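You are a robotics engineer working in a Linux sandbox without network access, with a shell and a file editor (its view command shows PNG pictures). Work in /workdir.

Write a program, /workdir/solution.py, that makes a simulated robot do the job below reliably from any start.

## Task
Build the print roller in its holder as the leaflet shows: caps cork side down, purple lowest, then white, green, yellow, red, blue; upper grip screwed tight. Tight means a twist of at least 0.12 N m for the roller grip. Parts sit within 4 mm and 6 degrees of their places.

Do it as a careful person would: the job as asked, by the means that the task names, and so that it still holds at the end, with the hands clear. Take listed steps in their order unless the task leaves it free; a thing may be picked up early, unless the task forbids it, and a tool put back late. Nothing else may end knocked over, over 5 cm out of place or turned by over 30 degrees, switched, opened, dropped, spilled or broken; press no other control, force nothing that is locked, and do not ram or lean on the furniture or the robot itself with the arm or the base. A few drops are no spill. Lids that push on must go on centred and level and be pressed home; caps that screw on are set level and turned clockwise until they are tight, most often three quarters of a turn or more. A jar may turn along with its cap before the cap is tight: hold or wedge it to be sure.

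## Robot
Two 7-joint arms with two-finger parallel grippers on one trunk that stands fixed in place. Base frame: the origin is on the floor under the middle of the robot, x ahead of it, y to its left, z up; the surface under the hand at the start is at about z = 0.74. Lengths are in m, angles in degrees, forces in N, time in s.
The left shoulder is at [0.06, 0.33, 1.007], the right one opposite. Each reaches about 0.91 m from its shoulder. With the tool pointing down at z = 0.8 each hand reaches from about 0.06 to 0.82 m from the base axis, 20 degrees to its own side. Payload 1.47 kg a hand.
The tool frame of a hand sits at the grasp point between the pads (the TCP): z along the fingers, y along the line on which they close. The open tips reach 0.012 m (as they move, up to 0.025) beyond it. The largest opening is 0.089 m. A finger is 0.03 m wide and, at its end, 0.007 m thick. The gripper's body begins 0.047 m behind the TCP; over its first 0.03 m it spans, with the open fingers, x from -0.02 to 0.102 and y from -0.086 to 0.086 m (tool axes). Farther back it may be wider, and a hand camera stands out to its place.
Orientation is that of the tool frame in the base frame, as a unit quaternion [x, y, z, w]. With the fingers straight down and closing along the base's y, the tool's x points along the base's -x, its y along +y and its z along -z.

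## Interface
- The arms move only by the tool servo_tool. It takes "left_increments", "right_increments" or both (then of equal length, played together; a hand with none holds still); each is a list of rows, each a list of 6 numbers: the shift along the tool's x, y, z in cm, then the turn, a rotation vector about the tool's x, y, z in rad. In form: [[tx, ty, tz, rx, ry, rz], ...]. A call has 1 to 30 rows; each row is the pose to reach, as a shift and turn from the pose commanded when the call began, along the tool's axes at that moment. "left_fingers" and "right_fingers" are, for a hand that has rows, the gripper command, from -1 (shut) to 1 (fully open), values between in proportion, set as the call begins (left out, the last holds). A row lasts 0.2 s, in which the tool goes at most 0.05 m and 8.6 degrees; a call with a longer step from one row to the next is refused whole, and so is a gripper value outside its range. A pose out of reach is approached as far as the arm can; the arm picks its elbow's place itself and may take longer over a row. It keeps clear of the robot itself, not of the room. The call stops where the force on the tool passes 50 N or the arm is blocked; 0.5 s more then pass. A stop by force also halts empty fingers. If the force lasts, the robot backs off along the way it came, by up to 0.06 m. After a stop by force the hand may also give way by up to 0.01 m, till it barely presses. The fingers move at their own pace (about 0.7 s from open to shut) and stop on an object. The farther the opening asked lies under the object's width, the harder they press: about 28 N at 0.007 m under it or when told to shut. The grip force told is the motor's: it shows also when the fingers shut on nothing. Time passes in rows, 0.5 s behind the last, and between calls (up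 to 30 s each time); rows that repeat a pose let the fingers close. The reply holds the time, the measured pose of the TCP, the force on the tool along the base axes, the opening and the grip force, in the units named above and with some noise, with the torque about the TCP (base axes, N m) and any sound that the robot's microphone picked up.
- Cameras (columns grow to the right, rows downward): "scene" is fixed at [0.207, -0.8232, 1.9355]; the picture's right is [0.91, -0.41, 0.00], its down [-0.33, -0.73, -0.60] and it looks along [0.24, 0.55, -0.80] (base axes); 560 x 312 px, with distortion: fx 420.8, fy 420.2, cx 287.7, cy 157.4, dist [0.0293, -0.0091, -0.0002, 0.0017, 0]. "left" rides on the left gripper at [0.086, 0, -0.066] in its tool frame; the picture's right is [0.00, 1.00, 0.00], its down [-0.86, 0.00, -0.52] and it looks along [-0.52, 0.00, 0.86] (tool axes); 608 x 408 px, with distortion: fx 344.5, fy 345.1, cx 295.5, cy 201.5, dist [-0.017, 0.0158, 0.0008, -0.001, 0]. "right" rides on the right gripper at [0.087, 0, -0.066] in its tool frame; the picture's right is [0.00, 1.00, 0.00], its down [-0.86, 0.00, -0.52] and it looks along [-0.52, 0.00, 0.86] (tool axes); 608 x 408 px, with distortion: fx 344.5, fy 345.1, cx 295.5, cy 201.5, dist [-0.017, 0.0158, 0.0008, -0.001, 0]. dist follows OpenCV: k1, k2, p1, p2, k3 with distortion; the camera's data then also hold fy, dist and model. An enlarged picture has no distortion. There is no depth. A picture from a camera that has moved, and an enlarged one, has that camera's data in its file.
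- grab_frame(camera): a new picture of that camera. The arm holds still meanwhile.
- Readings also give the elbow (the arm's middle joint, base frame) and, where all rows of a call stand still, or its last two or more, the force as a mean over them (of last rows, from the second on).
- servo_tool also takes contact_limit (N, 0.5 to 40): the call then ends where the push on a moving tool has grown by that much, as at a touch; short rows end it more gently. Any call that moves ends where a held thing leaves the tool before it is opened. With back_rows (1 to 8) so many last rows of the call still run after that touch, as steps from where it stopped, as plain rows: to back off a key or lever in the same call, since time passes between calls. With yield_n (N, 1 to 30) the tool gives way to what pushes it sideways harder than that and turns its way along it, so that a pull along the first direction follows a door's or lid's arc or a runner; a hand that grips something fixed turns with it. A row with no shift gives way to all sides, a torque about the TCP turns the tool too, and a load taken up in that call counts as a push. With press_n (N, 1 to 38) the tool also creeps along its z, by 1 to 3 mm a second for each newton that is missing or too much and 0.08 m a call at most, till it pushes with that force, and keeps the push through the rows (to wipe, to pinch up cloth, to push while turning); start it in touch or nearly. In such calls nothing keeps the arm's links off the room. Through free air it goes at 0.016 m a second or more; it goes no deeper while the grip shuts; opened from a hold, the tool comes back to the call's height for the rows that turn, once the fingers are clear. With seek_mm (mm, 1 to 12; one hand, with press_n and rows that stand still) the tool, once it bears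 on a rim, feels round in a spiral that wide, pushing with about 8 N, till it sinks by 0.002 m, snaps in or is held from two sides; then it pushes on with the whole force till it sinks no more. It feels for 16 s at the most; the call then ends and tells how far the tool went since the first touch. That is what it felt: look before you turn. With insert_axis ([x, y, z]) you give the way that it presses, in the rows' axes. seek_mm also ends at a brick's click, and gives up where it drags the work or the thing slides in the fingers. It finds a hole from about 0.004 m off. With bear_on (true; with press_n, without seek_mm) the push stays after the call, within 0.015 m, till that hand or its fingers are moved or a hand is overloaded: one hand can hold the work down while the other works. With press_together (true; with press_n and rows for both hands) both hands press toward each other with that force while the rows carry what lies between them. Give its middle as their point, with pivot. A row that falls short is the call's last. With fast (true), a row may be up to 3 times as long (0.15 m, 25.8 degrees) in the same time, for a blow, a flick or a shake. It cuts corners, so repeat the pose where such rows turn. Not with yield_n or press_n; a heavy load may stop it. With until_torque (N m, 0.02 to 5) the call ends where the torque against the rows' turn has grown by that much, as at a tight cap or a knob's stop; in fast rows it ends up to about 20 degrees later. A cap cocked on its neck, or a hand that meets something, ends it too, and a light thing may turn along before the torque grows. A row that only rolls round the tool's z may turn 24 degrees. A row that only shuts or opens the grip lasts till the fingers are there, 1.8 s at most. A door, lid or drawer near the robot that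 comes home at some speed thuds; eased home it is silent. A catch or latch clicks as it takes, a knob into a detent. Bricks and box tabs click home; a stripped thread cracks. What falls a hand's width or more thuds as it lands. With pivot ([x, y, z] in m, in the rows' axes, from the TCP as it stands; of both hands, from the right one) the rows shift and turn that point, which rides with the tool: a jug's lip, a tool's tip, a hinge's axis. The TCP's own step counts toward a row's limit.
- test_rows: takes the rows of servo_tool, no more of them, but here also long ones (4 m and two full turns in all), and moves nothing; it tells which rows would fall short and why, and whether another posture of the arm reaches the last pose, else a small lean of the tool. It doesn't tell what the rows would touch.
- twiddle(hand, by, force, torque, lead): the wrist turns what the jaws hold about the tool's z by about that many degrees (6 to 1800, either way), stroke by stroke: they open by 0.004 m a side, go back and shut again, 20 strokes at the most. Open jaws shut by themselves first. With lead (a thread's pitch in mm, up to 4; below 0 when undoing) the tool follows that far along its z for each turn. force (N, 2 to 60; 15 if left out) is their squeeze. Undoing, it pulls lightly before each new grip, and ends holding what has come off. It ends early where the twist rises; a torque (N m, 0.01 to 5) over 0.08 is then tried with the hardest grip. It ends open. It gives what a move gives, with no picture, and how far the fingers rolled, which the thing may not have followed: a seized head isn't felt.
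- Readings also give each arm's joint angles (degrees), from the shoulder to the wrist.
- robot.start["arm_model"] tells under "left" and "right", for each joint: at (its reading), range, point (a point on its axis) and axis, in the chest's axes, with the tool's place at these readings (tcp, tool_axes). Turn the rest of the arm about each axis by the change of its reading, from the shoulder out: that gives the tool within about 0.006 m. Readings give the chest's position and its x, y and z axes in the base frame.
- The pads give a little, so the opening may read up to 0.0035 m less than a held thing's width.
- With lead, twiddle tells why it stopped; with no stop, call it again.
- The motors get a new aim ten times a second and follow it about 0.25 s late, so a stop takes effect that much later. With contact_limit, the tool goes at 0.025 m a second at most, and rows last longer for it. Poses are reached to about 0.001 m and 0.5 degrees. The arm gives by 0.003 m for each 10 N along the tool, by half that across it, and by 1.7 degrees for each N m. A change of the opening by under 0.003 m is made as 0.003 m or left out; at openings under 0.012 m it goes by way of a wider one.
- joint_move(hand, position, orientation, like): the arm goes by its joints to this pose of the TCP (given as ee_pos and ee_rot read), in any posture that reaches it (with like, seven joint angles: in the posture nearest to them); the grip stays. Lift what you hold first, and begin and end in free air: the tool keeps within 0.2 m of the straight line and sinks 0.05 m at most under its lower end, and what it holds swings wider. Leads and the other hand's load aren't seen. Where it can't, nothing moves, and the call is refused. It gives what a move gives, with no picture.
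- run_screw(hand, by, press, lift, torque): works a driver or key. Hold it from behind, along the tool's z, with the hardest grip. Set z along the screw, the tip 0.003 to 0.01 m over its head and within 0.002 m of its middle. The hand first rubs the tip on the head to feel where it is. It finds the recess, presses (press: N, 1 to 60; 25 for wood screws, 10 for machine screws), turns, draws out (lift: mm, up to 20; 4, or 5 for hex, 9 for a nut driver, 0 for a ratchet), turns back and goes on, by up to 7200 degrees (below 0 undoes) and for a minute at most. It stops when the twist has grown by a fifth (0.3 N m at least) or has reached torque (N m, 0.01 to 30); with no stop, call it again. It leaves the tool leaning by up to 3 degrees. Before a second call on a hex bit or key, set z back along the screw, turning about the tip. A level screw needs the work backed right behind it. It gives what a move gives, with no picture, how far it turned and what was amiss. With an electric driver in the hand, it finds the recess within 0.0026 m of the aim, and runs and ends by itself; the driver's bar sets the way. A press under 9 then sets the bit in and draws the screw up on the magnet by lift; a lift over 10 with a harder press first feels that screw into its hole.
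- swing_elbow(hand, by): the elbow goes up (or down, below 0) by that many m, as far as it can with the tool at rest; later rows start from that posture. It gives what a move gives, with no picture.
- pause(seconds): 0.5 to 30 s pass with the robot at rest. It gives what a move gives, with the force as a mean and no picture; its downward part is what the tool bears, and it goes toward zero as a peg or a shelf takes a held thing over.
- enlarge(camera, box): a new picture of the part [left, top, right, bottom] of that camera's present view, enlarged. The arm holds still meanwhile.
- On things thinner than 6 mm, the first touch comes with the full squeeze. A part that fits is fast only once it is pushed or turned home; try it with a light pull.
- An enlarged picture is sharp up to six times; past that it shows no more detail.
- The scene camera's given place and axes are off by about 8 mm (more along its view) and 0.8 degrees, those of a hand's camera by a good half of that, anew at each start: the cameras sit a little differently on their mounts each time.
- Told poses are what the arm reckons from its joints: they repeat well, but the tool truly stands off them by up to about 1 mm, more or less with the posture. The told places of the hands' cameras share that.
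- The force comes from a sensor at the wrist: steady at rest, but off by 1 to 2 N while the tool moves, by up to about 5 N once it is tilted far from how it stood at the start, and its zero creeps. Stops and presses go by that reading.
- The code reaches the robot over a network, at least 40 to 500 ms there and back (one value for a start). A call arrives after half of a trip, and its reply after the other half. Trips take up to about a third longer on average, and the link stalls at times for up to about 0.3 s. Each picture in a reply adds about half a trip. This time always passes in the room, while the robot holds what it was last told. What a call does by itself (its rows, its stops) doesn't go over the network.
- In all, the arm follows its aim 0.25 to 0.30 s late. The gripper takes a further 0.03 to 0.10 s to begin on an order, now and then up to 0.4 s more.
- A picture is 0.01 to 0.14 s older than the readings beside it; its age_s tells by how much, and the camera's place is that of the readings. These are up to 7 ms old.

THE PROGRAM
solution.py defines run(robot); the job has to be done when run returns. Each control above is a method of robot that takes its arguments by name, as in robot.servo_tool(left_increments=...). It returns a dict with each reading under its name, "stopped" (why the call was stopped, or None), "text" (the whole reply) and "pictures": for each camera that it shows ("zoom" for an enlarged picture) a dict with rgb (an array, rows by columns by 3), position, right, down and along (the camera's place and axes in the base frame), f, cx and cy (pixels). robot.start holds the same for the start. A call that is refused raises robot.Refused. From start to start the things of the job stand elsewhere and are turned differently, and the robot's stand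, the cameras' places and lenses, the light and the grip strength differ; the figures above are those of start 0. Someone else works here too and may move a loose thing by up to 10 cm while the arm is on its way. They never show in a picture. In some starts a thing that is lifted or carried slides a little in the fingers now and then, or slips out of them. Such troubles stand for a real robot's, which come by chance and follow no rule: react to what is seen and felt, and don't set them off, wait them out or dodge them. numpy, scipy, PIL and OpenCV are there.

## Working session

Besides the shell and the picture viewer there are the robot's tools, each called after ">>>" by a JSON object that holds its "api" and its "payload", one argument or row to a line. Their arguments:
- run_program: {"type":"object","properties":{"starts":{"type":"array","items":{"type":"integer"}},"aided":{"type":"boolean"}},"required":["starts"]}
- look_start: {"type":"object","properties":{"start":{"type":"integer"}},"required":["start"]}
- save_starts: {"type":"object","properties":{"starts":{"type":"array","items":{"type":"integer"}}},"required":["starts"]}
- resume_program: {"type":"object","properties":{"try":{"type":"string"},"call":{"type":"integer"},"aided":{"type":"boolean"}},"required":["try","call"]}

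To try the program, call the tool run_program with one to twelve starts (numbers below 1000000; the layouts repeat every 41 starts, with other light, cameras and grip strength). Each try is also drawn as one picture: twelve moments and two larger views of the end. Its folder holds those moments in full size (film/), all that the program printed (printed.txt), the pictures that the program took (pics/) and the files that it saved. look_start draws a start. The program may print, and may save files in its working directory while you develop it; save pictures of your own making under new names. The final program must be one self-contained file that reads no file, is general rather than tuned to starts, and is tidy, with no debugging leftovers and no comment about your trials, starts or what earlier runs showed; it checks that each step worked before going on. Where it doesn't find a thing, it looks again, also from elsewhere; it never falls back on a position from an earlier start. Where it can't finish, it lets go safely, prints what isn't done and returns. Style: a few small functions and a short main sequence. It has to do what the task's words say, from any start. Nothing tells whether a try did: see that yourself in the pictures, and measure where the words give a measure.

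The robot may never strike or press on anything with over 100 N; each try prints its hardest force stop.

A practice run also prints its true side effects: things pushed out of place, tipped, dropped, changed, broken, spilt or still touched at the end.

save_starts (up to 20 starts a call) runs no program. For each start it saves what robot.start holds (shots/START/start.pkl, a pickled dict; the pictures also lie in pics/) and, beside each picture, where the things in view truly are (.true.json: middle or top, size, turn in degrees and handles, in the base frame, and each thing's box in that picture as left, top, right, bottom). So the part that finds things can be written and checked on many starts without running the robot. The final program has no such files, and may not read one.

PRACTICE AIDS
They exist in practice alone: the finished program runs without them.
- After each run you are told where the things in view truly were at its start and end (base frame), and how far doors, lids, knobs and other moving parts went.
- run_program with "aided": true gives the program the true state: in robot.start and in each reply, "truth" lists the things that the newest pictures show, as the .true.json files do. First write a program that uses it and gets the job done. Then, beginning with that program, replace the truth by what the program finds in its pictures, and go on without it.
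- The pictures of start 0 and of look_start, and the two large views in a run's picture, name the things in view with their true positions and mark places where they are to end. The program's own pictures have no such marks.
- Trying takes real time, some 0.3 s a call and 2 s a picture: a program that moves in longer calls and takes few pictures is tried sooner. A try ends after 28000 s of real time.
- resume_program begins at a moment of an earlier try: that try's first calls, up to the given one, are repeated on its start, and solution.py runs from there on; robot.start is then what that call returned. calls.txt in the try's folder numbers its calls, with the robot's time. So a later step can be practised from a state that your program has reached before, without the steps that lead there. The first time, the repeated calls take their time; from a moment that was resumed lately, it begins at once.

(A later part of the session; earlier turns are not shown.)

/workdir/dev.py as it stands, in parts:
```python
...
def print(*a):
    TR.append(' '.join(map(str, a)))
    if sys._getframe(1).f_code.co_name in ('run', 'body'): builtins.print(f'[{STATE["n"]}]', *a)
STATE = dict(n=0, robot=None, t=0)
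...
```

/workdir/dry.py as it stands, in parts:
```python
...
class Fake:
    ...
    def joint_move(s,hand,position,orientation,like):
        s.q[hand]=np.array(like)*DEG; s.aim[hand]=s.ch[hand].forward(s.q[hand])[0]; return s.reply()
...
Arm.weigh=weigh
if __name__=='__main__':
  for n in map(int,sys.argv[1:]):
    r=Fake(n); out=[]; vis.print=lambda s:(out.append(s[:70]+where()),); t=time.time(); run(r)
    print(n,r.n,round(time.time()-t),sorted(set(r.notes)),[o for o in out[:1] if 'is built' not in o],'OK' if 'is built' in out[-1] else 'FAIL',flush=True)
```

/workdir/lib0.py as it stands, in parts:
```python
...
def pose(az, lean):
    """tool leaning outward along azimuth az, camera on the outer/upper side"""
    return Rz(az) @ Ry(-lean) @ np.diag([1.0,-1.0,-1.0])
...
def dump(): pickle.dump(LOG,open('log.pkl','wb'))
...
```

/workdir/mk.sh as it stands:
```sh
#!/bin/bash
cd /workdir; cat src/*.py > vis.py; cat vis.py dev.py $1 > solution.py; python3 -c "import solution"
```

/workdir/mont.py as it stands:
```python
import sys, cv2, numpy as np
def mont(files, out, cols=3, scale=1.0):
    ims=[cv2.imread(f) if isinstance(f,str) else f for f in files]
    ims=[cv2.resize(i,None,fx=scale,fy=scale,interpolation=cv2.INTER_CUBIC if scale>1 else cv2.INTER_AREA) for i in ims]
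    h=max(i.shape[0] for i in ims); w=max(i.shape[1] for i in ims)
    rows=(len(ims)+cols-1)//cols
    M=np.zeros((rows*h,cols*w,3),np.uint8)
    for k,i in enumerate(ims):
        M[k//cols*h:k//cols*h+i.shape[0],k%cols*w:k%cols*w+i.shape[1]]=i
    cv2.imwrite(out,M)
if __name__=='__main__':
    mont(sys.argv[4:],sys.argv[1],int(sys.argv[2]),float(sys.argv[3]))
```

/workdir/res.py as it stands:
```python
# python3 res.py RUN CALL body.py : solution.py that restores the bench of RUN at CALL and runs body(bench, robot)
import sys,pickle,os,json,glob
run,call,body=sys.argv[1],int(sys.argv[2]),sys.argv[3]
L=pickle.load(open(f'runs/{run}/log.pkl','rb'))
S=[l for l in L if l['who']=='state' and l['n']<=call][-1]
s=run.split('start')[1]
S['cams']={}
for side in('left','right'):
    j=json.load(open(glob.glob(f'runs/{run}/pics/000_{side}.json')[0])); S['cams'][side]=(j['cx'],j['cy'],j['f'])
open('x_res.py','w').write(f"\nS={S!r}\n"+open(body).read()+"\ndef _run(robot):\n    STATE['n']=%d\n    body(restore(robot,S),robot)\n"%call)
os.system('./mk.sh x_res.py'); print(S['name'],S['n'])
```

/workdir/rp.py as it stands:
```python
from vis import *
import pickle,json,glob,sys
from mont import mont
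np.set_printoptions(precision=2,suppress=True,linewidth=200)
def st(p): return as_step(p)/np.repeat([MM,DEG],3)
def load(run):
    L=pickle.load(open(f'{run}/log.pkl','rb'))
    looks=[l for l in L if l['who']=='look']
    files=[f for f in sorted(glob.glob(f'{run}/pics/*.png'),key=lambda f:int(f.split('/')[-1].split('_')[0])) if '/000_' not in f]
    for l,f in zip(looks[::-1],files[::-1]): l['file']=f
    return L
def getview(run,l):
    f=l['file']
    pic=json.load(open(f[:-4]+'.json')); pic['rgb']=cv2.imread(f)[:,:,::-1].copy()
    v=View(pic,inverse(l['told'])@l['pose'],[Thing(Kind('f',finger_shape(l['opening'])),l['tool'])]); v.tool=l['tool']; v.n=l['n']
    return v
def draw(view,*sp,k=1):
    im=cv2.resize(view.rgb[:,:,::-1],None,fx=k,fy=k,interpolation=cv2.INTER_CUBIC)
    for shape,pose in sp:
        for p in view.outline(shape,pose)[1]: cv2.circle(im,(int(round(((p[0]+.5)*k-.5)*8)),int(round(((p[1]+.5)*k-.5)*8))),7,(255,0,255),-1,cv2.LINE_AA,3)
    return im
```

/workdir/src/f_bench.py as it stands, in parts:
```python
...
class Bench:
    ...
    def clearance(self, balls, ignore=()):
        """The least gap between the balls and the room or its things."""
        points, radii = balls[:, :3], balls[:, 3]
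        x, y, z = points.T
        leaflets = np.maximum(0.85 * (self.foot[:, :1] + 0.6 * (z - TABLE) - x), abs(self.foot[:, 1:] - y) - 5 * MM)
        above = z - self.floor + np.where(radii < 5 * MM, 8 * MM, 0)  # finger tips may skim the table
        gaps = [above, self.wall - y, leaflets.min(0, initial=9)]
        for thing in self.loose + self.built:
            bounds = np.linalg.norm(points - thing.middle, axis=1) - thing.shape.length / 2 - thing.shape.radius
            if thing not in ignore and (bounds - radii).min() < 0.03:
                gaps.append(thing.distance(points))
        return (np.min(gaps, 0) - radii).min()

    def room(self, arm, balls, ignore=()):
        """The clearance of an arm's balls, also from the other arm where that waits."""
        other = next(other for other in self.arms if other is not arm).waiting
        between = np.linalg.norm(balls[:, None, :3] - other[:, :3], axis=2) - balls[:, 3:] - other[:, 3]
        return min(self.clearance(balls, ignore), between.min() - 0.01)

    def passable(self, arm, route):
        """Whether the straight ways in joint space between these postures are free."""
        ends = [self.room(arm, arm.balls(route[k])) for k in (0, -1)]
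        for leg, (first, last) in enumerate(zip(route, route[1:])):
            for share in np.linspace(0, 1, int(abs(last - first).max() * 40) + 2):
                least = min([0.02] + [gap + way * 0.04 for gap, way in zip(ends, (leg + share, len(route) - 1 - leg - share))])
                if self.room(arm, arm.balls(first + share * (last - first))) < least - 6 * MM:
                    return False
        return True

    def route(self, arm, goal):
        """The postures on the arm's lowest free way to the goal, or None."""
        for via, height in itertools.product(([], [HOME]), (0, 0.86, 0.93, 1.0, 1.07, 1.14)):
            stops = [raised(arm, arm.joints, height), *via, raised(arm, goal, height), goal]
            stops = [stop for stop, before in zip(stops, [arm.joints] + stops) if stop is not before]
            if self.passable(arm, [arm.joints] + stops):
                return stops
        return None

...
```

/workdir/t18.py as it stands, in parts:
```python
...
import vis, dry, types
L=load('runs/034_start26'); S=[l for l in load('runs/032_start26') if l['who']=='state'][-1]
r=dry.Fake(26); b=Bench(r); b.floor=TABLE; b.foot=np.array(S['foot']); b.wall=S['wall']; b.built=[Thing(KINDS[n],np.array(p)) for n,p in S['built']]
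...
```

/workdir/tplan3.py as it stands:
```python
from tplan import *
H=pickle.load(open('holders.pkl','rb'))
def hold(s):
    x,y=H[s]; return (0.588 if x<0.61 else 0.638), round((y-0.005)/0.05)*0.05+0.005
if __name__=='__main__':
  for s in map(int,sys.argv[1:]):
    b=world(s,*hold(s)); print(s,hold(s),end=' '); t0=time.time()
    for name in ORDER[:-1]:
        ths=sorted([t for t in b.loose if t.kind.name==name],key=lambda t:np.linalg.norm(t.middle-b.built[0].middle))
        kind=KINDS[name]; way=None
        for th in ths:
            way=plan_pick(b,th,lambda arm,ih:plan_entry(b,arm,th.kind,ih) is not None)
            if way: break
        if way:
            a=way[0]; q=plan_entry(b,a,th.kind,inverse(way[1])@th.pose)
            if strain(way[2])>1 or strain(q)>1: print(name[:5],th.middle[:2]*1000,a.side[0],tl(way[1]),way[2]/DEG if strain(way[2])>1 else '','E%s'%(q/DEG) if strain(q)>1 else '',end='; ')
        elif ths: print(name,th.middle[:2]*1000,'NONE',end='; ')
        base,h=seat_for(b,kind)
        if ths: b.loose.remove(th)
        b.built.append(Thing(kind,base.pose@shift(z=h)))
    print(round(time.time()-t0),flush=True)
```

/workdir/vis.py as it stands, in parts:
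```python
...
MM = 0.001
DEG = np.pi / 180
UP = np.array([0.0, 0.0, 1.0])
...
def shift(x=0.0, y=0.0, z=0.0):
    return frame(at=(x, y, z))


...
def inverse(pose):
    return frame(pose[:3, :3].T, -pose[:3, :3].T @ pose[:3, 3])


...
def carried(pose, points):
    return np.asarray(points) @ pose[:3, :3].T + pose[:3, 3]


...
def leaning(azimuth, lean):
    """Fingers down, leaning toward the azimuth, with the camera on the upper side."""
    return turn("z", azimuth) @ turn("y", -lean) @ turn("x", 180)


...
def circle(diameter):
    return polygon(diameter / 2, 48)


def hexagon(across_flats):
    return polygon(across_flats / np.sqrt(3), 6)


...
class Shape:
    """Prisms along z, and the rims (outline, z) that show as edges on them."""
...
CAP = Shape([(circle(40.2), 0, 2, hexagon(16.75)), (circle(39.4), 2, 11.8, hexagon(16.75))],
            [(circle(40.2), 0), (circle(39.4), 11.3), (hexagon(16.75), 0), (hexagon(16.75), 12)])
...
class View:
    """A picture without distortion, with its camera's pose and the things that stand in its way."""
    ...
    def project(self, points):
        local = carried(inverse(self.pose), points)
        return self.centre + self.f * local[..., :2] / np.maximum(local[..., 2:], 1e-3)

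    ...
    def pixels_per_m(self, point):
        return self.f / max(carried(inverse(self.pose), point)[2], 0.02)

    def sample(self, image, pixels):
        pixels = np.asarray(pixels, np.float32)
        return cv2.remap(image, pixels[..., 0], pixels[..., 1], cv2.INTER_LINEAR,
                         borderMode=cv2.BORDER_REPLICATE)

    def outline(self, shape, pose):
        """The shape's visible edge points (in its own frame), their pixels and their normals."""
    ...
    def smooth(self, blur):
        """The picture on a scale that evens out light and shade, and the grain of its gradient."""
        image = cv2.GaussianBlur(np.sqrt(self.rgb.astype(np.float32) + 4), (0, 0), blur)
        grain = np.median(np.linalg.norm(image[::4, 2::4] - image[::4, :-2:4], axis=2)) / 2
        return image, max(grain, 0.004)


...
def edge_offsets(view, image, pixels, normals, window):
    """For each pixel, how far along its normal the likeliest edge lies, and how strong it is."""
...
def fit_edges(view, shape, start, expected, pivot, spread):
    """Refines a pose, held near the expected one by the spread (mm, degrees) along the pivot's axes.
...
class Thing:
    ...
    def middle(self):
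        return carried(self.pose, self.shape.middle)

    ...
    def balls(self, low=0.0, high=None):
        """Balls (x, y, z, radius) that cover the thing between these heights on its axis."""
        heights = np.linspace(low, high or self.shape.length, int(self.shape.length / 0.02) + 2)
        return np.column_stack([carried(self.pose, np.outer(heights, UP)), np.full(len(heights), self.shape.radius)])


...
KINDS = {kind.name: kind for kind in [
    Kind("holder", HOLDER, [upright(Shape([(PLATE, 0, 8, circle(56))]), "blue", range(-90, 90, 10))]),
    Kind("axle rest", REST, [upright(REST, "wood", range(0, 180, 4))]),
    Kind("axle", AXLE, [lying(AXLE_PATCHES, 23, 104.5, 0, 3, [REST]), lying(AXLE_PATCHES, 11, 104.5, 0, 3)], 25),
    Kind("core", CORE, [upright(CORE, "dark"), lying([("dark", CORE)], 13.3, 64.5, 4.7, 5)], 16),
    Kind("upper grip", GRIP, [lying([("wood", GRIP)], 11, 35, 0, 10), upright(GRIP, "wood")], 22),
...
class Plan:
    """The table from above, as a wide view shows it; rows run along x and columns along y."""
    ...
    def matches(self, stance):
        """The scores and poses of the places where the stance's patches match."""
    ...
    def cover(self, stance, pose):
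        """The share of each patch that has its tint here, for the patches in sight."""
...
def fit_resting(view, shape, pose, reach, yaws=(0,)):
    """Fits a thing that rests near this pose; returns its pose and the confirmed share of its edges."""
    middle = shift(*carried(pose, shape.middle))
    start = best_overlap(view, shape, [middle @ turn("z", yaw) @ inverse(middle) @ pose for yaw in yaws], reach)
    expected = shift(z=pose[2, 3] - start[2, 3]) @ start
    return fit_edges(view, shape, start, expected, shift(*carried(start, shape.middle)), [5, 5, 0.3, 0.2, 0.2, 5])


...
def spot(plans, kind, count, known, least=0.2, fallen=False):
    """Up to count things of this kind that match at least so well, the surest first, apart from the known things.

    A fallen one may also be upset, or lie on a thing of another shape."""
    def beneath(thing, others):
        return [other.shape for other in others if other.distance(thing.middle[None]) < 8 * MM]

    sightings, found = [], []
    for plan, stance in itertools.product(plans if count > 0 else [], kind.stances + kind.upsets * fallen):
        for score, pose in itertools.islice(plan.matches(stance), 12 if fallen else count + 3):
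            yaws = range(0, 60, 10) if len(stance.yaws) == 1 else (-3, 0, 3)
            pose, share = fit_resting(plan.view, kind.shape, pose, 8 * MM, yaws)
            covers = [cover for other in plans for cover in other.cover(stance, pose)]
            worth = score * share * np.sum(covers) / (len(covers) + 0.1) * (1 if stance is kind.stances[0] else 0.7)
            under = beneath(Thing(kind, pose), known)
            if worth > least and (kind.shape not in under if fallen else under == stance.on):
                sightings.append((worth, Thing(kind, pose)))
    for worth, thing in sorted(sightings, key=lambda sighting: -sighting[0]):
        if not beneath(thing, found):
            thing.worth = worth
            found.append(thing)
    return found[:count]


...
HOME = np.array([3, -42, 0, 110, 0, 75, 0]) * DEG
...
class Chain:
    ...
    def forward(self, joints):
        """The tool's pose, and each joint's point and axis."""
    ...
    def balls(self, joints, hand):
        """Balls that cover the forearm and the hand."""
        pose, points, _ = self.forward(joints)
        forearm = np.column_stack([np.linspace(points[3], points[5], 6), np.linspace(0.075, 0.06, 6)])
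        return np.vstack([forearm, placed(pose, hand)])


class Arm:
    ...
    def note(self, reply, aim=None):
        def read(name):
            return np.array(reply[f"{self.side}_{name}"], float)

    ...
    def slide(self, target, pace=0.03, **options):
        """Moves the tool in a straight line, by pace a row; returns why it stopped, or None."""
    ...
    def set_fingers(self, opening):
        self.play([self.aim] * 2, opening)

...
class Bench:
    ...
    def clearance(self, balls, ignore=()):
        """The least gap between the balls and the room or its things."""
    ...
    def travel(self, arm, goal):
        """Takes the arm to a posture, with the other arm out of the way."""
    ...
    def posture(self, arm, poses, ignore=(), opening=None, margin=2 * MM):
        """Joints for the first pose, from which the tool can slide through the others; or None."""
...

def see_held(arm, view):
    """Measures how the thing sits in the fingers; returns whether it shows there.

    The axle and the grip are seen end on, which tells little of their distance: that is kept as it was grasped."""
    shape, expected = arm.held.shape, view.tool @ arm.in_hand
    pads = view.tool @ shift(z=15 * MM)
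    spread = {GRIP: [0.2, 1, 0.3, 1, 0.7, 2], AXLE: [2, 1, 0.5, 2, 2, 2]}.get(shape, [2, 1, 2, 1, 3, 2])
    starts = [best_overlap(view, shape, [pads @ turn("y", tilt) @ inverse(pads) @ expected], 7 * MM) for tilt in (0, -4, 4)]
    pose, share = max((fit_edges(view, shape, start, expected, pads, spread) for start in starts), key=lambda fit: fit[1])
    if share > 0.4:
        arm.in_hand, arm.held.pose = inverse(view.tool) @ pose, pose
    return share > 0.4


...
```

```bash
cd /workdir && ls runs/036_start26/film; cat > t19.py <<'EOF'
from rp import *
import dry
r=dry.Fake(26); ch=r.ch['left']
pic=r.start['pictures']['scene']
A=np.array([6,-9,-8,154,-72,-19,50])*DEG; B=np.array([32,34,7,75,-4,71,9])*DEG
ims=[]
for f in sorted(glob.glob('runs/036_start26/film/*.png')):
    im=cv2.imread(f); k=im.shape[1]/pic['rgb'].shape[1]
    v=View(pic,np.eye(4))
    im=cv2.resize(im,None,fx=2.5/k,fy=2.5/k,interpolation=cv2.INTER_CUBIC)
    for s in np.linspace(0,1,41):
        p=v.project((ch.forward(A+s*(B-A))[0]@shift(z=0.022))[:3,3][None])[0]*2.5
        cv2.circle(im,(int(p[0]),int(p[1])),1,(255,0,255),-1)
    cv2.imwrite('v/f_'+f.split('/')[-1],im[100:480,330:800]); ims.append('v/f_'+f.split('/')[-1])
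print(*ims)
EOF
python3 mont.py v/m.png 4 0.75 $(python3 t19.py)
```

```text
00_0s.png
01_8s.png
02_15s.png
03_21s.png
04_27s.png
05_33s.png
06_33s.png
07_39s.png
08_45s.png
09_51s.png
10_57s.png
11_57s.png
```

View /workdir/v/m.png

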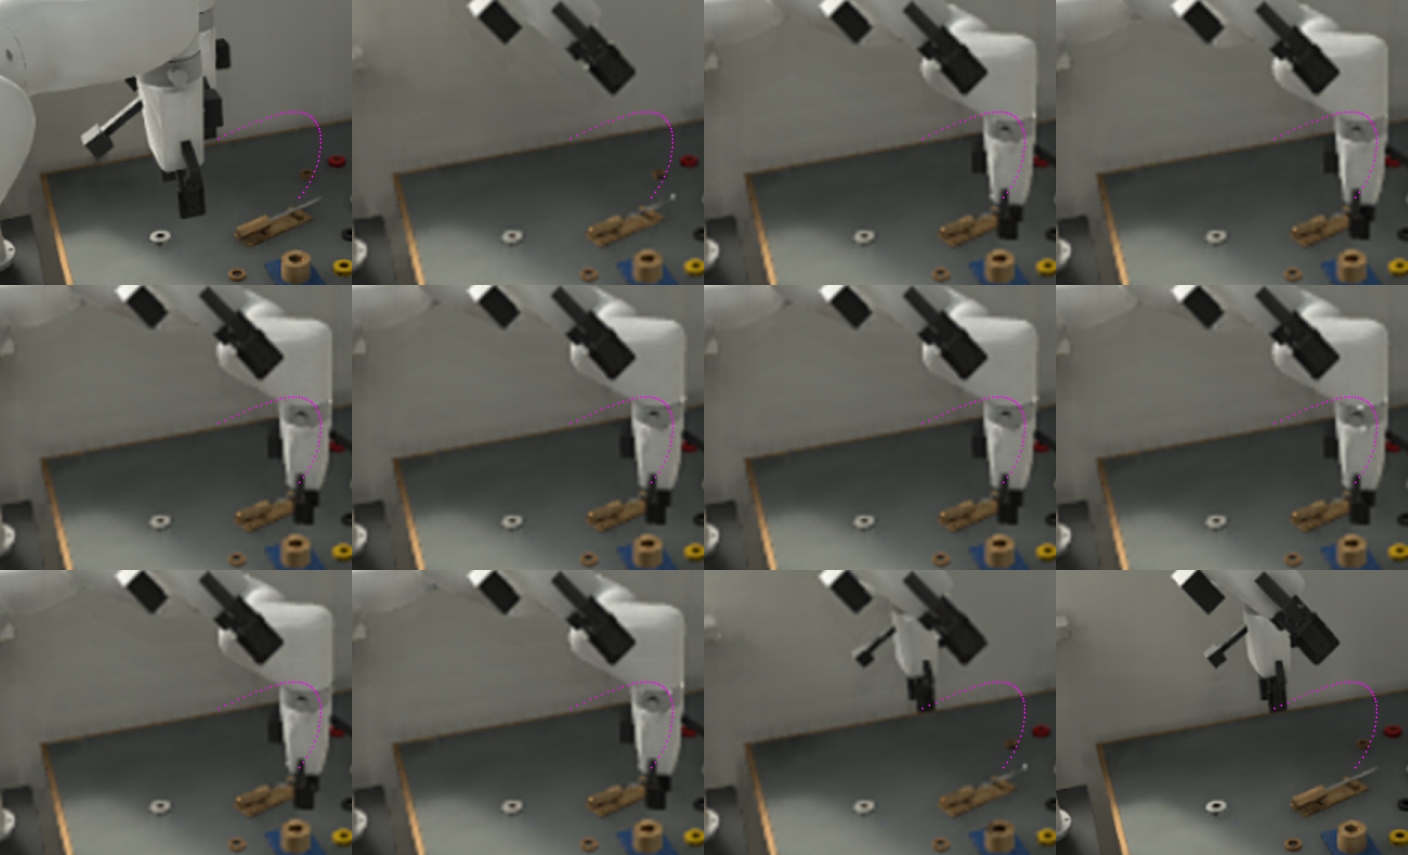

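```bash
cd /workdir && cat > b_path.py <<'EOF'
def body(bench, robot):
    arm = bench.arms[0]
    bench.travel(bench.arms[1], HOME)
    arm.set_fingers(0.045)
    for z in (0.96, 0.93, 0.9):
        a, b = [bench.posture(arm, [shift(0.589, y, z) @ leaning(-20, 0)]) for y in (0.2, -0.08)]
        bench.travel(arm, a); a = arm.joints
        gap = min(bench.clearance(arm.balls(q)) for q in np.linspace(a, b, 100))
        t0 = STATE['t']; target = arm.chain.forward(b)[0]
        try:
            r = arm.note(robot.joint_move(hand=arm.side, position=target[:3, 3].tolist(), like=(b / DEG).tolist(), orientation=Rotation.from_matrix(target[:3, :3]).as_quat().tolist()))
        except robot.Refused as e:
            print(z, 'refused', e); continue
        share = (arm.joints - a) / (b - a)
        print(z, f'gap {gap * 1000:.0f}', bool(r['stopped']), f'{STATE["t"] - t0:.1f} s', np.round(share * 100), np.round((b - a) / DEG), arm.pose[:3, 3] * 1000)
        arm.slide(shift(z=0.1) @ arm.pose); arm.set_fingers(0.045)
EOF
python3 res.py 032_start26 247 b_path.py
```

```text
purple cap 234
```

>>> {"api": "resume_program", "payload": {
  "try": "032_start26",
  "call": 247,
  "aided": true
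}}

```text
start 26: the program ran to its end; ended at 555 s after 14 calls; force stops 0; side effects: none; picture: runs/037_start26/film.png
truly, at the start (base frame, m): roller axle middle [0.627, 0.235, 0.763], turned -162.0 degrees; roller core middle [0.642, -0.386, 0.804], turned 28.0 degrees; violet print cap middle [0.706, -0.215, 0.746], turned -175.0 degrees; cork ring middle [0.551, -0.066, 0.744], turned 163.0 degrees; white print cap middle [0.389, 0.269, 0.746], turned 72.0 degrees; cork ring middle [0.749, 0.404, 0.744], turned -45.0 degrees; green print cap middle [0.55, -0.14, 0.746], turned 158.0 degrees; cork ring middle [0.622, -0.153, 0.744], turned -157.0 degrees; yellow print cap middle [0.68, 0.047, 0.746], turned 45.0 degrees; cork ring middle [0.749, 0.02, 0.744], turned 133.0 degrees; red print cap middle [0.832, 0.43, 0.746], turned 87.0 degrees; cork ring middle [0.492, 0.101, 0.744], turned 118.0 degrees; blue print cap middle [0.595, -0.309, 0.746], turned 38.0 degrees; end disc middle [0.738, 0.147, 0.744], turned 127.0 degrees; roller grip middle [0.658, -0.046, 0.751], turned 20.0 degrees; axle rest middle [0.608, 0.229, 0.749], turned -72.0 degrees
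truly, at the end (base frame, m): roller axle middle [0.589, 0.055, 0.853], turned -30.0 degrees; roller core middle [0.589, 0.055, 0.882], turned -21.0 degrees; violet print cap middle [0.646, 0.01, 0.75], turned -27.0 degrees; cork ring middle [0.585, -0.001, 0.757], turned 100.0 degrees; white print cap middle [0.49, 0.267, 0.746], turned 117.0 degrees; cork ring middle [0.745, 0.375, 0.744], turned -47.0 degrees; green print cap middle [0.551, -0.107, 0.746], turned 152.0 degrees; cork ring middle [0.586, -0.021, 0.744], turned -109.0 degrees; yellow print cap middle [0.666, 0.067, 0.746], turned 64.0 degrees; cork ring middle [0.608, 0.01, 0.752], turned 147.0 degrees; red print cap middle [0.829, 0.415, 0.746], turned 89.0 degrees; cork ring middle [0.567, 0.099, 0.752], turned 123.0 degrees; blue print cap middle [0.631, -0.237, 0.746], turned 51.0 degrees; end disc middle [0.727, 0.153, 0.744], turned 127.0 degrees; roller grip middle [0.66, -0.052, 0.751], turned 28.0 degrees; roller leaflet middle [0.891, 0.059, 0.873], turned -89.0 degrees
[251] 0.96 gap -3 False 2.0 s [ 99. 100.  58. 100. 140. 100. 101.] [ 27.  30.  -2. -46.  -1.  16.  24.] [589.2 -80.1 960.3]
[255] 0.93 gap -7 False 2.8 s [ 98. 100. 144. 100. 121. 100. 100.] [ 24.  28.   2. -44.  -3.  16.  25.] [590.  -79.3 930.1]
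[259] 0.9 gap -9 False 2.8 s [ 97.  99. 134.  99. 122.  98.  99.] [ 24.  27.   2. -42.  -2.  15.  25.] [590.2 -77.6 900.1]
```

```bash
cd /workdir && cat > ed.py <<'EOF'
def sub(path, old, new):
    s = open(path).read()
    assert s.count(old) == 1, (path, old[:50], s.count(old))
    open(path, 'w').write(s.replace(old, new))
EOF
./mk.sh; python3 dry.py 7 10 12; python3 - <<'EOF'
from ed import sub
sub('src/f_bench.py', '''    def passable(self, arm, route):
        """Whether the straight ways in joint space between these postures are free."""
        ends = [self.room(arm, arm.balls(route[k])) for k in (0, -1)]
        for leg, (first, last) in enumerate(zip(route, route[1:])):
            for share in np.linspace(0, 1, int(abs(last - first).max() * 40) + 2):
                least = min([0.02] + [gap + way * 0.04 for gap, way in zip(ends, (leg + share, len(route) - 1 - leg - share))])
                if self.room(arm, arm.balls(first + share * (last - first))) < least - 6 * MM:
                    return False
        return True

    def route(self, arm, goal):
        """The postures on the arm's lowest free way to the goal, or None."""
        for via, height in itertools.product(([], [HOME]), (0, 0.86, 0.93, 1.0, 1.07, 1.14)):
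''', '''    def passable(self, arm, route, drift):
        """Whether the straight ways in joint space between these postures are free; long swings may drift so far."""
        ends = [self.room(arm, arm.balls(route[k])) for k in (0, -1)]
        for leg, (first, last) in enumerate(zip(route, route[1:])):
            sweep = abs(last - first).max()
            for share in np.linspace(0, 1, int(sweep * 40) + 2):
                least = min(0.02, ends[0] + 0.04 * (leg + share), ends[1] + 0.04 * (len(route) - 1 - leg - share))
                least += drift * min(1, 2 * sweep * min(share, 1 - share))
                if self.room(arm, arm.balls(first + share * (last - first))) < least - 6 * MM:
                    return False
        return True

    def route(self, arm, goal):
        """The postures on the arm's lowest free way to the goal, or None."""
        for via, drift, height in itertools.product(([], [HOME]), (0.04, 0.02, 0), (0, 0.86, 0.93, 1.0, 1.07, 1.14)):
''')
sub('src/f_bench.py', 'self.passable(arm, [arm.joints] + stops):', 'self.passable(arm, [arm.joints] + stops, drift):')
sub('src/f_bench.py', '(bounds - radii).min() < 0.03', '(bounds - radii).min() < 0.06')
sub('dry.py', "if __name__=='__main__':", """_pass=Bench.passable
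import collections; USED=collections.Counter()
def passable(b,arm,route,drift):
    r=_pass(b,arm,route,drift)
    if r and sys._getframe(2).f_code.co_name=='travel': USED[drift]+=1
    return r
Bench.passable=passable
if __name__=='__main__':""")
sub('dry.py', "'OK' if 'is built'", "dict(USED),'OK' if 'is built'")
sub('dry.py', "r=Fake(n); out=[]", "USED.clear(); r=Fake(n); out=[]")
EOF
./mk.sh; python3 dry.py 7 10 12
```

```text
7 307 8 [] [] OK
10 325 10 [] [] OK
12 311 8 [] [] OK
7 328 9 [] [] {0.02: 3, 0.04: 89} OK
10 346 11 [] [] {0.02: 3, 0.04: 92, 0: 1} OK
12 334 9 [] [] {0.02: 3, 0.04: 92} OK
```

```bash
cd /workdir && cat > t20.py <<'EOF'
from rp import *
import collections
R=collections.defaultdict(list)
for run in ('runs/034_start26',):
    L=load(run); looks={l['n']:l for l in L if l['who']=='look'}
    for e in [l for l in L if l['who']=='exam']:
        if KINDS[e['name']].shape is not CAP or e['name']=='purple cap': continue
        v=getview(run,looks[e['n']]); pose,share=fit_resting(v,CAP,e['pose0'],15*MM,range(-30,30,3))
        im,grain=v.smooth(0.9); out=[]
        for rim in CAP.rims:
            s=Shape([(circle(1),0,1)]); s.rims=[rim]; s.prisms=CAP.prisms
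            pts,px,nr=v.outline(s,pose)
            off,stg=edge_offsets(v,im,px,nr,6)
            c=v.project(carried(pose,rim.mean(0))); sg=np.sign(((px-c)*nr).sum(1))
            o=off*sg/v.pixels_per_m(pose[:3,3])*1000
            out.append(f'{np.percentile(o,[20,50,80])}')
        print(e['name'],round(share,2),*out)
        cv2.imwrite(f'v/c_{e["n"]}.png',draw(v,(CAP,pose),k=2)[150:700,300:900])
EOF
python3 t20.py; python3 mont.py v/m.png 3 0.8 v/c_2{84,88,90,93,96}.png v/c_285.png 2>/dev/null || python3 mont.py v/m.png 3 0.8 v/c_2*.png
```

```text
white cap 0.86 [-0.03  0.08  0.17] [-0.36 -0.3  -0.16] [0.05 0.11 0.18] [-0.05 -0.01  0.01]
green cap 0.75 [-0.18  0.03  0.12] [-0.46 -0.42 -0.36] [0.01 0.04 0.05] [-0.02 -0.    0.02]
yellow cap 0.71 [-0.04  0.05  0.13] [-0.43 -0.43 -0.4 ] [0.01 0.05 0.12] [-0.03 -0.02 -0.01]
red cap 0.73 [-0.09  0.04  0.19] [-0.4  -0.39 -0.35] [0.03 0.04 0.09] [-0.01  0.    0.02]
blue cap 0.75 [-0.12  0.03  0.11] [-0.47 -0.44 -0.37] [-0.    0.04  0.05] [-0.02 -0.01  0.  ]
```

View /workdir/v/m.png

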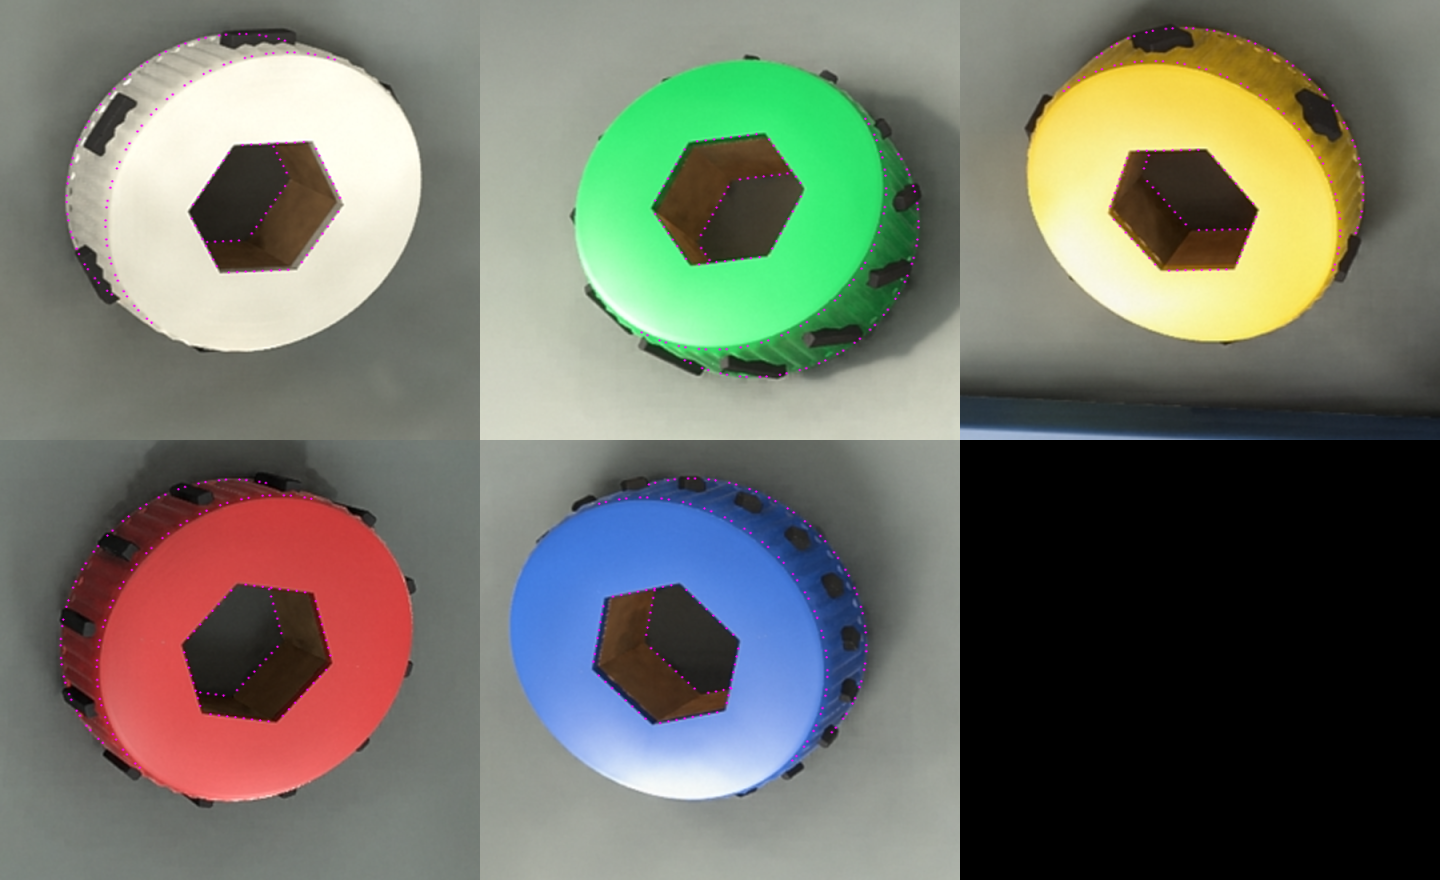

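```bash
cd /workdir && cat > t20.py <<'EOF'
from rp import *
import collections
R=collections.defaultdict(list)
def cap(d,z): return Shape([(circle(40.2), 0, 2, hexagon(16.75)), (circle(d), 2, z, hexagon(16.75))],[(circle(40.2), 0), (circle(d), z), (hexagon(16.75), 0), (hexagon(16.75), 12)])
bare=Shape([(circle(40.2), 0, 2, hexagon(16.75)), (circle(39.4), 2, 11.8, hexagon(16.75))],[(circle(40.2), 0), (hexagon(16.75), 0), (hexagon(16.75), 12)])
top=Shape([(circle(39), 0, 11.8)],[(circle(39),11.8)])
cases=[]
for run in sorted(glob.glob('runs/029_start2*')):
    L=load(run); looks={l['n']:l for l in L if l['who']=='look'}
    for e in L:
        if e.get('shape')=='CAP' and e['who'] in('pick','see_held','rise_of') and e['share']>0.6: cases.append((e['who'],run,looks[e['n']],e['pose']))
run='runs/034_start26'; L=load(run); looks={l['n']:l for l in L if l['who']=='look'}
cases+=[('exam',run,looks[e['n']],e['pose']) for e in L if e.get('shape')=='CAP' and e['who']=='examine' and e['share']>0.6]
for who,run,l,pose in cases:
    if who=='rise_of': continue
    v=getview(run,l)
    p,share=fit_edges(v,bare,pose,pose,pose,[2,2,.2,.2,.2,3])
    im,grain=v.smooth(0.9)
    pts,px,nr=v.outline(top,p); off,stg=edge_offsets(v,im,px,nr,1*MM*v.pixels_per_m(p[:3,3]))
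    c=v.project(carried(p,11.8*MM*UP)); o=off*np.sign(((px-c)*nr).sum(1))/v.pixels_per_m(p[:3,3])*1000
    eye=carried(inverse(p),v.pose[:3,3]); cs=pts[:,:2]@eye[:2]/np.linalg.norm(eye[:2])/0.0195
    md=lambda m: np.median(o[m]) if m.any() else np.nan
    R[who].append([np.degrees(np.arctan2(np.hypot(*eye[:2]),eye[2])),md(cs>0.7),md(abs(cs)<0.4),md(cs<-0.7),share])
for k,v in R.items(): print(k,len(v),np.nanmedian(v,0),np.nanstd(v,0))
EOF
python3 t20.py
```

```text
pick 28 [0.9  0.42 0.37 0.31 0.75] [0.49 0.08 0.04 0.09 0.1 ]
exam 5 [31.46 -0.01  0.07 -0.2   0.94] [1.01 0.04 0.09 0.06 0.02]
```

```bash
cd /workdir && cat > t21.py <<'EOF'
from rp import *
import collections
def cap(d,z): return Shape([(circle(40.2), 0, 2, hexagon(16.75)), (circle(d), 2, 11.8, hexagon(16.75))],[(circle(40.2), 0), (circle(d), z), (hexagon(16.75), 0), (hexagon(16.75), 12)])
models={'old':CAP,'39.2':cap(39.2,11.7),'39.0':cap(39.0,11.7),'39.4':cap(39.4,11.7)}
R=collections.defaultdict(list)
for run in sorted(glob.glob('runs/029_start2*'))+['runs/034_start26']:
    L=load(run); looks={l['n']:l for l in L if l['who']=='look'}; seen=set()
    for e in sorted([e for e in L if e.get('shape')=='CAP'],key=lambda e:-e['share']):
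        if e['share']<0.45 or (e['n'] in seen): continue
        seen.add(e['n']); v=getview(run,looks[e['n']])
        for m,s in models.items():
            p,share=fit_edges(v,s,e['start'],e['expected'],e['pivot'],e['spread'])
            f,fs=fit_edges(v,s,p,p,p,[5]*6); f,fs=fit_edges(v,s,f,f,f,[5]*6)
            R[e['who'],m].append(np.r_[share,st(inverse(e['pivot'])@p@inverse(e['pose'])@e['pivot']),(f[2,3]-p[2,3])*1000,np.degrees(np.arccos(min(1,f[:3,2]@p[:3,2])))])
for k,v in sorted(R.items()): print(k,len(v),np.mean(v,0),np.std(v,0)[[0,7]],np.min(v,0)[0].round(2))
EOF
python3 t21.py
```

```text
('<genexpr>', '39.0') 36 [ 0.95  1.09 -0.02 -0.71 -0.01 -0.31 -0.06  0.14  0.15] [0.04 0.13] 0.86
('<genexpr>', '39.2') 36 [ 0.95  0.79 -0.01 -0.52 -0.01 -0.19 -0.05  0.07  0.11] [0.04 0.12] 0.85
('<genexpr>', '39.4') 36 [ 0.95  0.44 -0.01 -0.27 -0.01 -0.11 -0.04  0.03  0.11] [0.05 0.1 ] 0.82
('<genexpr>', 'old') 36 [ 0.99  0.   -0.   -0.    0.    0.   -0.   -0.02  0.1 ] [0.02 0.11] 0.92
('examine', '39.0') 5 [ 0.95 -0.03  0.05 -0.13 -0.04  0.01  0.01 -0.11  0.23] [0.02 0.18] 0.93
('examine', '39.2') 5 [ 0.96 -0.02  0.06 -0.24 -0.02 -0.    0.02 -0.39  0.49] [0.02 0.4 ] 0.94
('examine', '39.4') 5 [ 0.93  0.    0.02 -0.16  0.01 -0.    0.02 -0.88  0.83] [0.04 0.76] 0.86
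('examine', 'old') 5 [ 0.76  0.    0.    0.   -0.   -0.   -0.   -0.75  1.34] [0.05 0.9 ] 0.71
('pick', '39.0') 36 [ 0.61  0.01 -0.    0.04 -0.   -0.   -0.    3.4   1.68] [0.13 0.44] 0.33
('pick', '39.2') 36 [ 0.75  0.   -0.01  0.13 -0.    0.   -0.01  2.4   1.95] [0.1  0.45] 0.53
('pick', '39.4') 36 [ 0.84 -0.01 -0.01  0.27  0.    0.    0.05  1.39  1.98] [0.07 0.4 ] 0.7
('pick', 'old') 36 [ 0.7   0.   -0.   -0.   -0.   -0.   -0.    0.1   3.22] [0.13 0.98] 0.5
('rise_of', '39.0') 74 [ 0.62  0.27 -0.04 -0.4  -0.18 -0.62  0.29  0.12  0.63] [0.12 1.3 ] 0.3
('rise_of', '39.2') 74 [ 0.62  0.3  -0.05 -0.55 -0.19 -0.31  0.37 -0.16  0.7 ] [0.13 1.18] 0.27
('rise_of', '39.4') 74 [ 0.62  0.32 -0.05 -0.65 -0.17 -0.04  0.24 -0.3   0.69] [0.13 1.45] 0.24
('rise_of', 'old') 74 [ 0.59  0.01 -0.01 -0.   -0.01 -0.17  0.01 -0.79  1.96] [0.09 3.13] 0.32
```

```bash
cd /workdir && python3 - <<'EOF'
from ed import sub
sub('src/a_geom.py' if 'circle(39.4), 2, 11.8' in open('src/a_geom.py').read() else 'src/b_shape.py', '''(circle(39.4), 2, 11.8, hexagon(16.75))],
            [(circle(40.2), 0), (circle(39.4), 11.3),''', '''(circle(39.3), 2, 11.8, hexagon(16.75))],
            [(circle(40.2), 0), (circle(39.3), 11.7),''')
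sub('src/d_find.py', '''(kind.shape not in under if fallen else under == stance.on)''', '''(all(shape.radius > kind.shape.radius for shape in under) if fallen else under == stance.on)''')
sub('src/d_find.py', "or lie on a thing of another shape.", "or lie on a wider thing.")
EOF
./mk.sh; cat t9.py | head -30; cat > t22.py <<'EOF'
# offline: the survey of a resumed try, with its sightings against the truth
from rp import *
import vis
run=sys.argv[1]; L=load(run)
looks=[l for l in L if l['who']=='look' and not l['zoom']]
built=[Thing(KINDS[n],p) for n,p in looks[0]['built']]
plans=[]
for l in looks:
    v=getview(run,l); v.screens+=built[1:]; plans.append(Plan(v))
pickle.dump((plans,built),open('v/plans.pkl','wb')) if 0 else None
kind=KINDS[sys.argv[2]]; at=np.array(list(map(float,sys.argv[3:5])))
for k,plan in enumerate(plans):
    for si,stance in enumerate(kind.stances+kind.upsets):
        for score,pose in itertools.islice(plan.matches(stance),12):
            if np.linalg.norm(Thing(kind,pose).middle[:2]-at)<0.02:
                yaws = range(0, 60, 10) if len(stance.yaws) == 1 else (-3, 0, 3)
                p,share=fit_resting(plan.view,kind.shape,pose,8*MM,yaws)
                cov=[c for o in plans for c in o.cover(stance,p)]
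                print(k,si,round(score,2),round(share,2),np.round(cov,2),Thing(kind,p).middle*1000)
ims=[]
for k,plan in enumerate(plans):
    i=np.unravel_index(np.linalg.norm(plan.points[...,:2]-at,axis=2).argmin(),plan.points.shape[:2])
    if plan.shown[i]:
        g=np.mgrid[-40:40:.5,-40:40:.5].transpose(1,2,0)*MM; pts=np.dstack([g+at,np.full(g.shape[:2],.75)])
        cv2.imwrite(f'v/s_{k}.png',plan.view.sample(plan.view.rgb,plan.view.project(pts))[:,:,::-1]); ims.append(f'v/s_{k}.png')
mont('v/m.png',7,1.2,ims) if 0 else print(*ims)
EOF
python3 t22.py runs/034_start26 "purple cap" 0.646 0.01
```

```text
from rp import *
def first_survey(run):
    L=load(run); S=[l for l in L if l['who']=='state'][0]
    looks=[l for l in L if l['who']=='look' and not l['zoom'] and l['n']<=S['n']]
    last=max(l['n'] for l in L if l['who']=='look' and l['zoom'] and l['n']<S['n'])
    return [Plan(getview(run,l)) for l in looks if l['n']>last],Thing(KINDS['holder'],np.array(S['built'][0][1]))
if __name__=='__main__':
  plans,h=first_survey(sys.argv[1]); ims=[]
  for plan in plans:
    P=plan.lines(np.roll(plan.grey, -2, 0) > 1.3 * np.roll(plan.grey, 2, 0).clip(np.median(plan.grey)), (1, 40))
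    im=plan.view.rgb[:,:,::-1].copy()
    for p in plan.view.project(P): cv2.circle(im,(int(p[0]),int(p[1])),1,(255,0,255),-1)
    ims.append(im)
  cv2.imwrite('v/a.png',cv2.resize(np.vstack([np.hstack(ims[:3]),np.hstack(ims[3:6])]),None,fx=.75,fy=.75,interpolation=cv2.INTER_AREA))
0 2 0.54 0.63 [0.85 0.41 0.45 0.67 0.37 0.44 0.63 0.38 0.38 0.46 0.34] [649.02   8.97 745.86]
1 2 0.62 0.64 [0.73 0.72 0.54 0.49 0.34 0.34 0.54 0.58 0.47 0.4  0.29] [646.37   5.4  745.9 ]
2 2 0.52 0.59 [0.69 0.5  0.63 0.44 0.31 0.34 0.68 0.42 0.49 0.41 0.27] [650.9    5.33 745.9 ]
3 2 0.54 0.68 [0.65 0.36 0.38 0.86 0.51 0.53 0.54 0.35 0.32 0.59 0.44] [647.92  13.33 745.86]
4 1 0.47 0.47 [0.   0.   0.   0.   0.07 0.   0.   0.   0.   0.11] [648.64   5.15 760.02]
4 2 0.57 0.6 [0.53 0.33 0.33 0.73 0.68 0.58 0.52 0.33 0.25 0.55 0.59] [645.85  15.79 745.89]
5 1 0.57 0.49 [0.04 0.06 0.   0.04 0.11 0.19 0.12 0.03 0.1  0.13 0.15] [639.98   5.83 760.01]
5 2 0.45 0.5 [0.54 0.31 0.38 0.72 0.51 0.65 0.55 0.31 0.28 0.66 0.41] [649.9   15.14 745.89]
6 1 0.47 0.36 [0.07 0.11 0.14 0.06 0.25 0.22 0.24 0.11 0.22 0.22 0.22] [636.37  11.45 760.  ]
6 2 0.49 0.47 [0.68 0.34 0.49 0.5  0.35 0.39 0.74 0.35 0.35 0.5  0.3 ] [652.49   8.1  745.9 ]
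8 2 0.63 0.78 [0.68 0.78 0.55 0.46 0.33 0.32 0.53 0.64 0.46 0.38 0.3 ] [645.53   5.11 745.91]
9 1 0.55 0.53 [0.04 0.01 0.05 0.02 0.04 0.07 0.09 0.06 0.16 0.1  0.07] [642.46  16.19 760.  ]
9 2 0.58 0.6 [0.67 0.61 0.69 0.41 0.29 0.32 0.6  0.5  0.61 0.39 0.29] [649.73   4.15 745.9 ]
10 1 0.5 0.43 [0.   0.   0.   0.06 0.17 0.23 0.01 0.   0.01 0.14 0.21] [640.46   6.58 759.98]
12 1 0.51 0.52 [0.   0.   0.   0.   0.11 0.01 0.   0.   0.   0.16] [649.7   3.5 760. ]
12 2 0.58 0.57 [0.49 0.33 0.32 0.7  0.7  0.57 0.49 0.34 0.25 0.54 0.62] [645.27  16.04 745.91]
13 1 0.56 0.32 [0.13 0.   0.   0.18 0.19 0.21 0.15 0.   0.   0.24] [647.47  -8.61 760.  ]
v/s_0.png v/s_1.png v/s_2.png v/s_3.png v/s_4.png v/s_5.png v/s_6.png v/s_8.png v/s_9.png v/s_10.png v/s_12.png v/s_13.png
```

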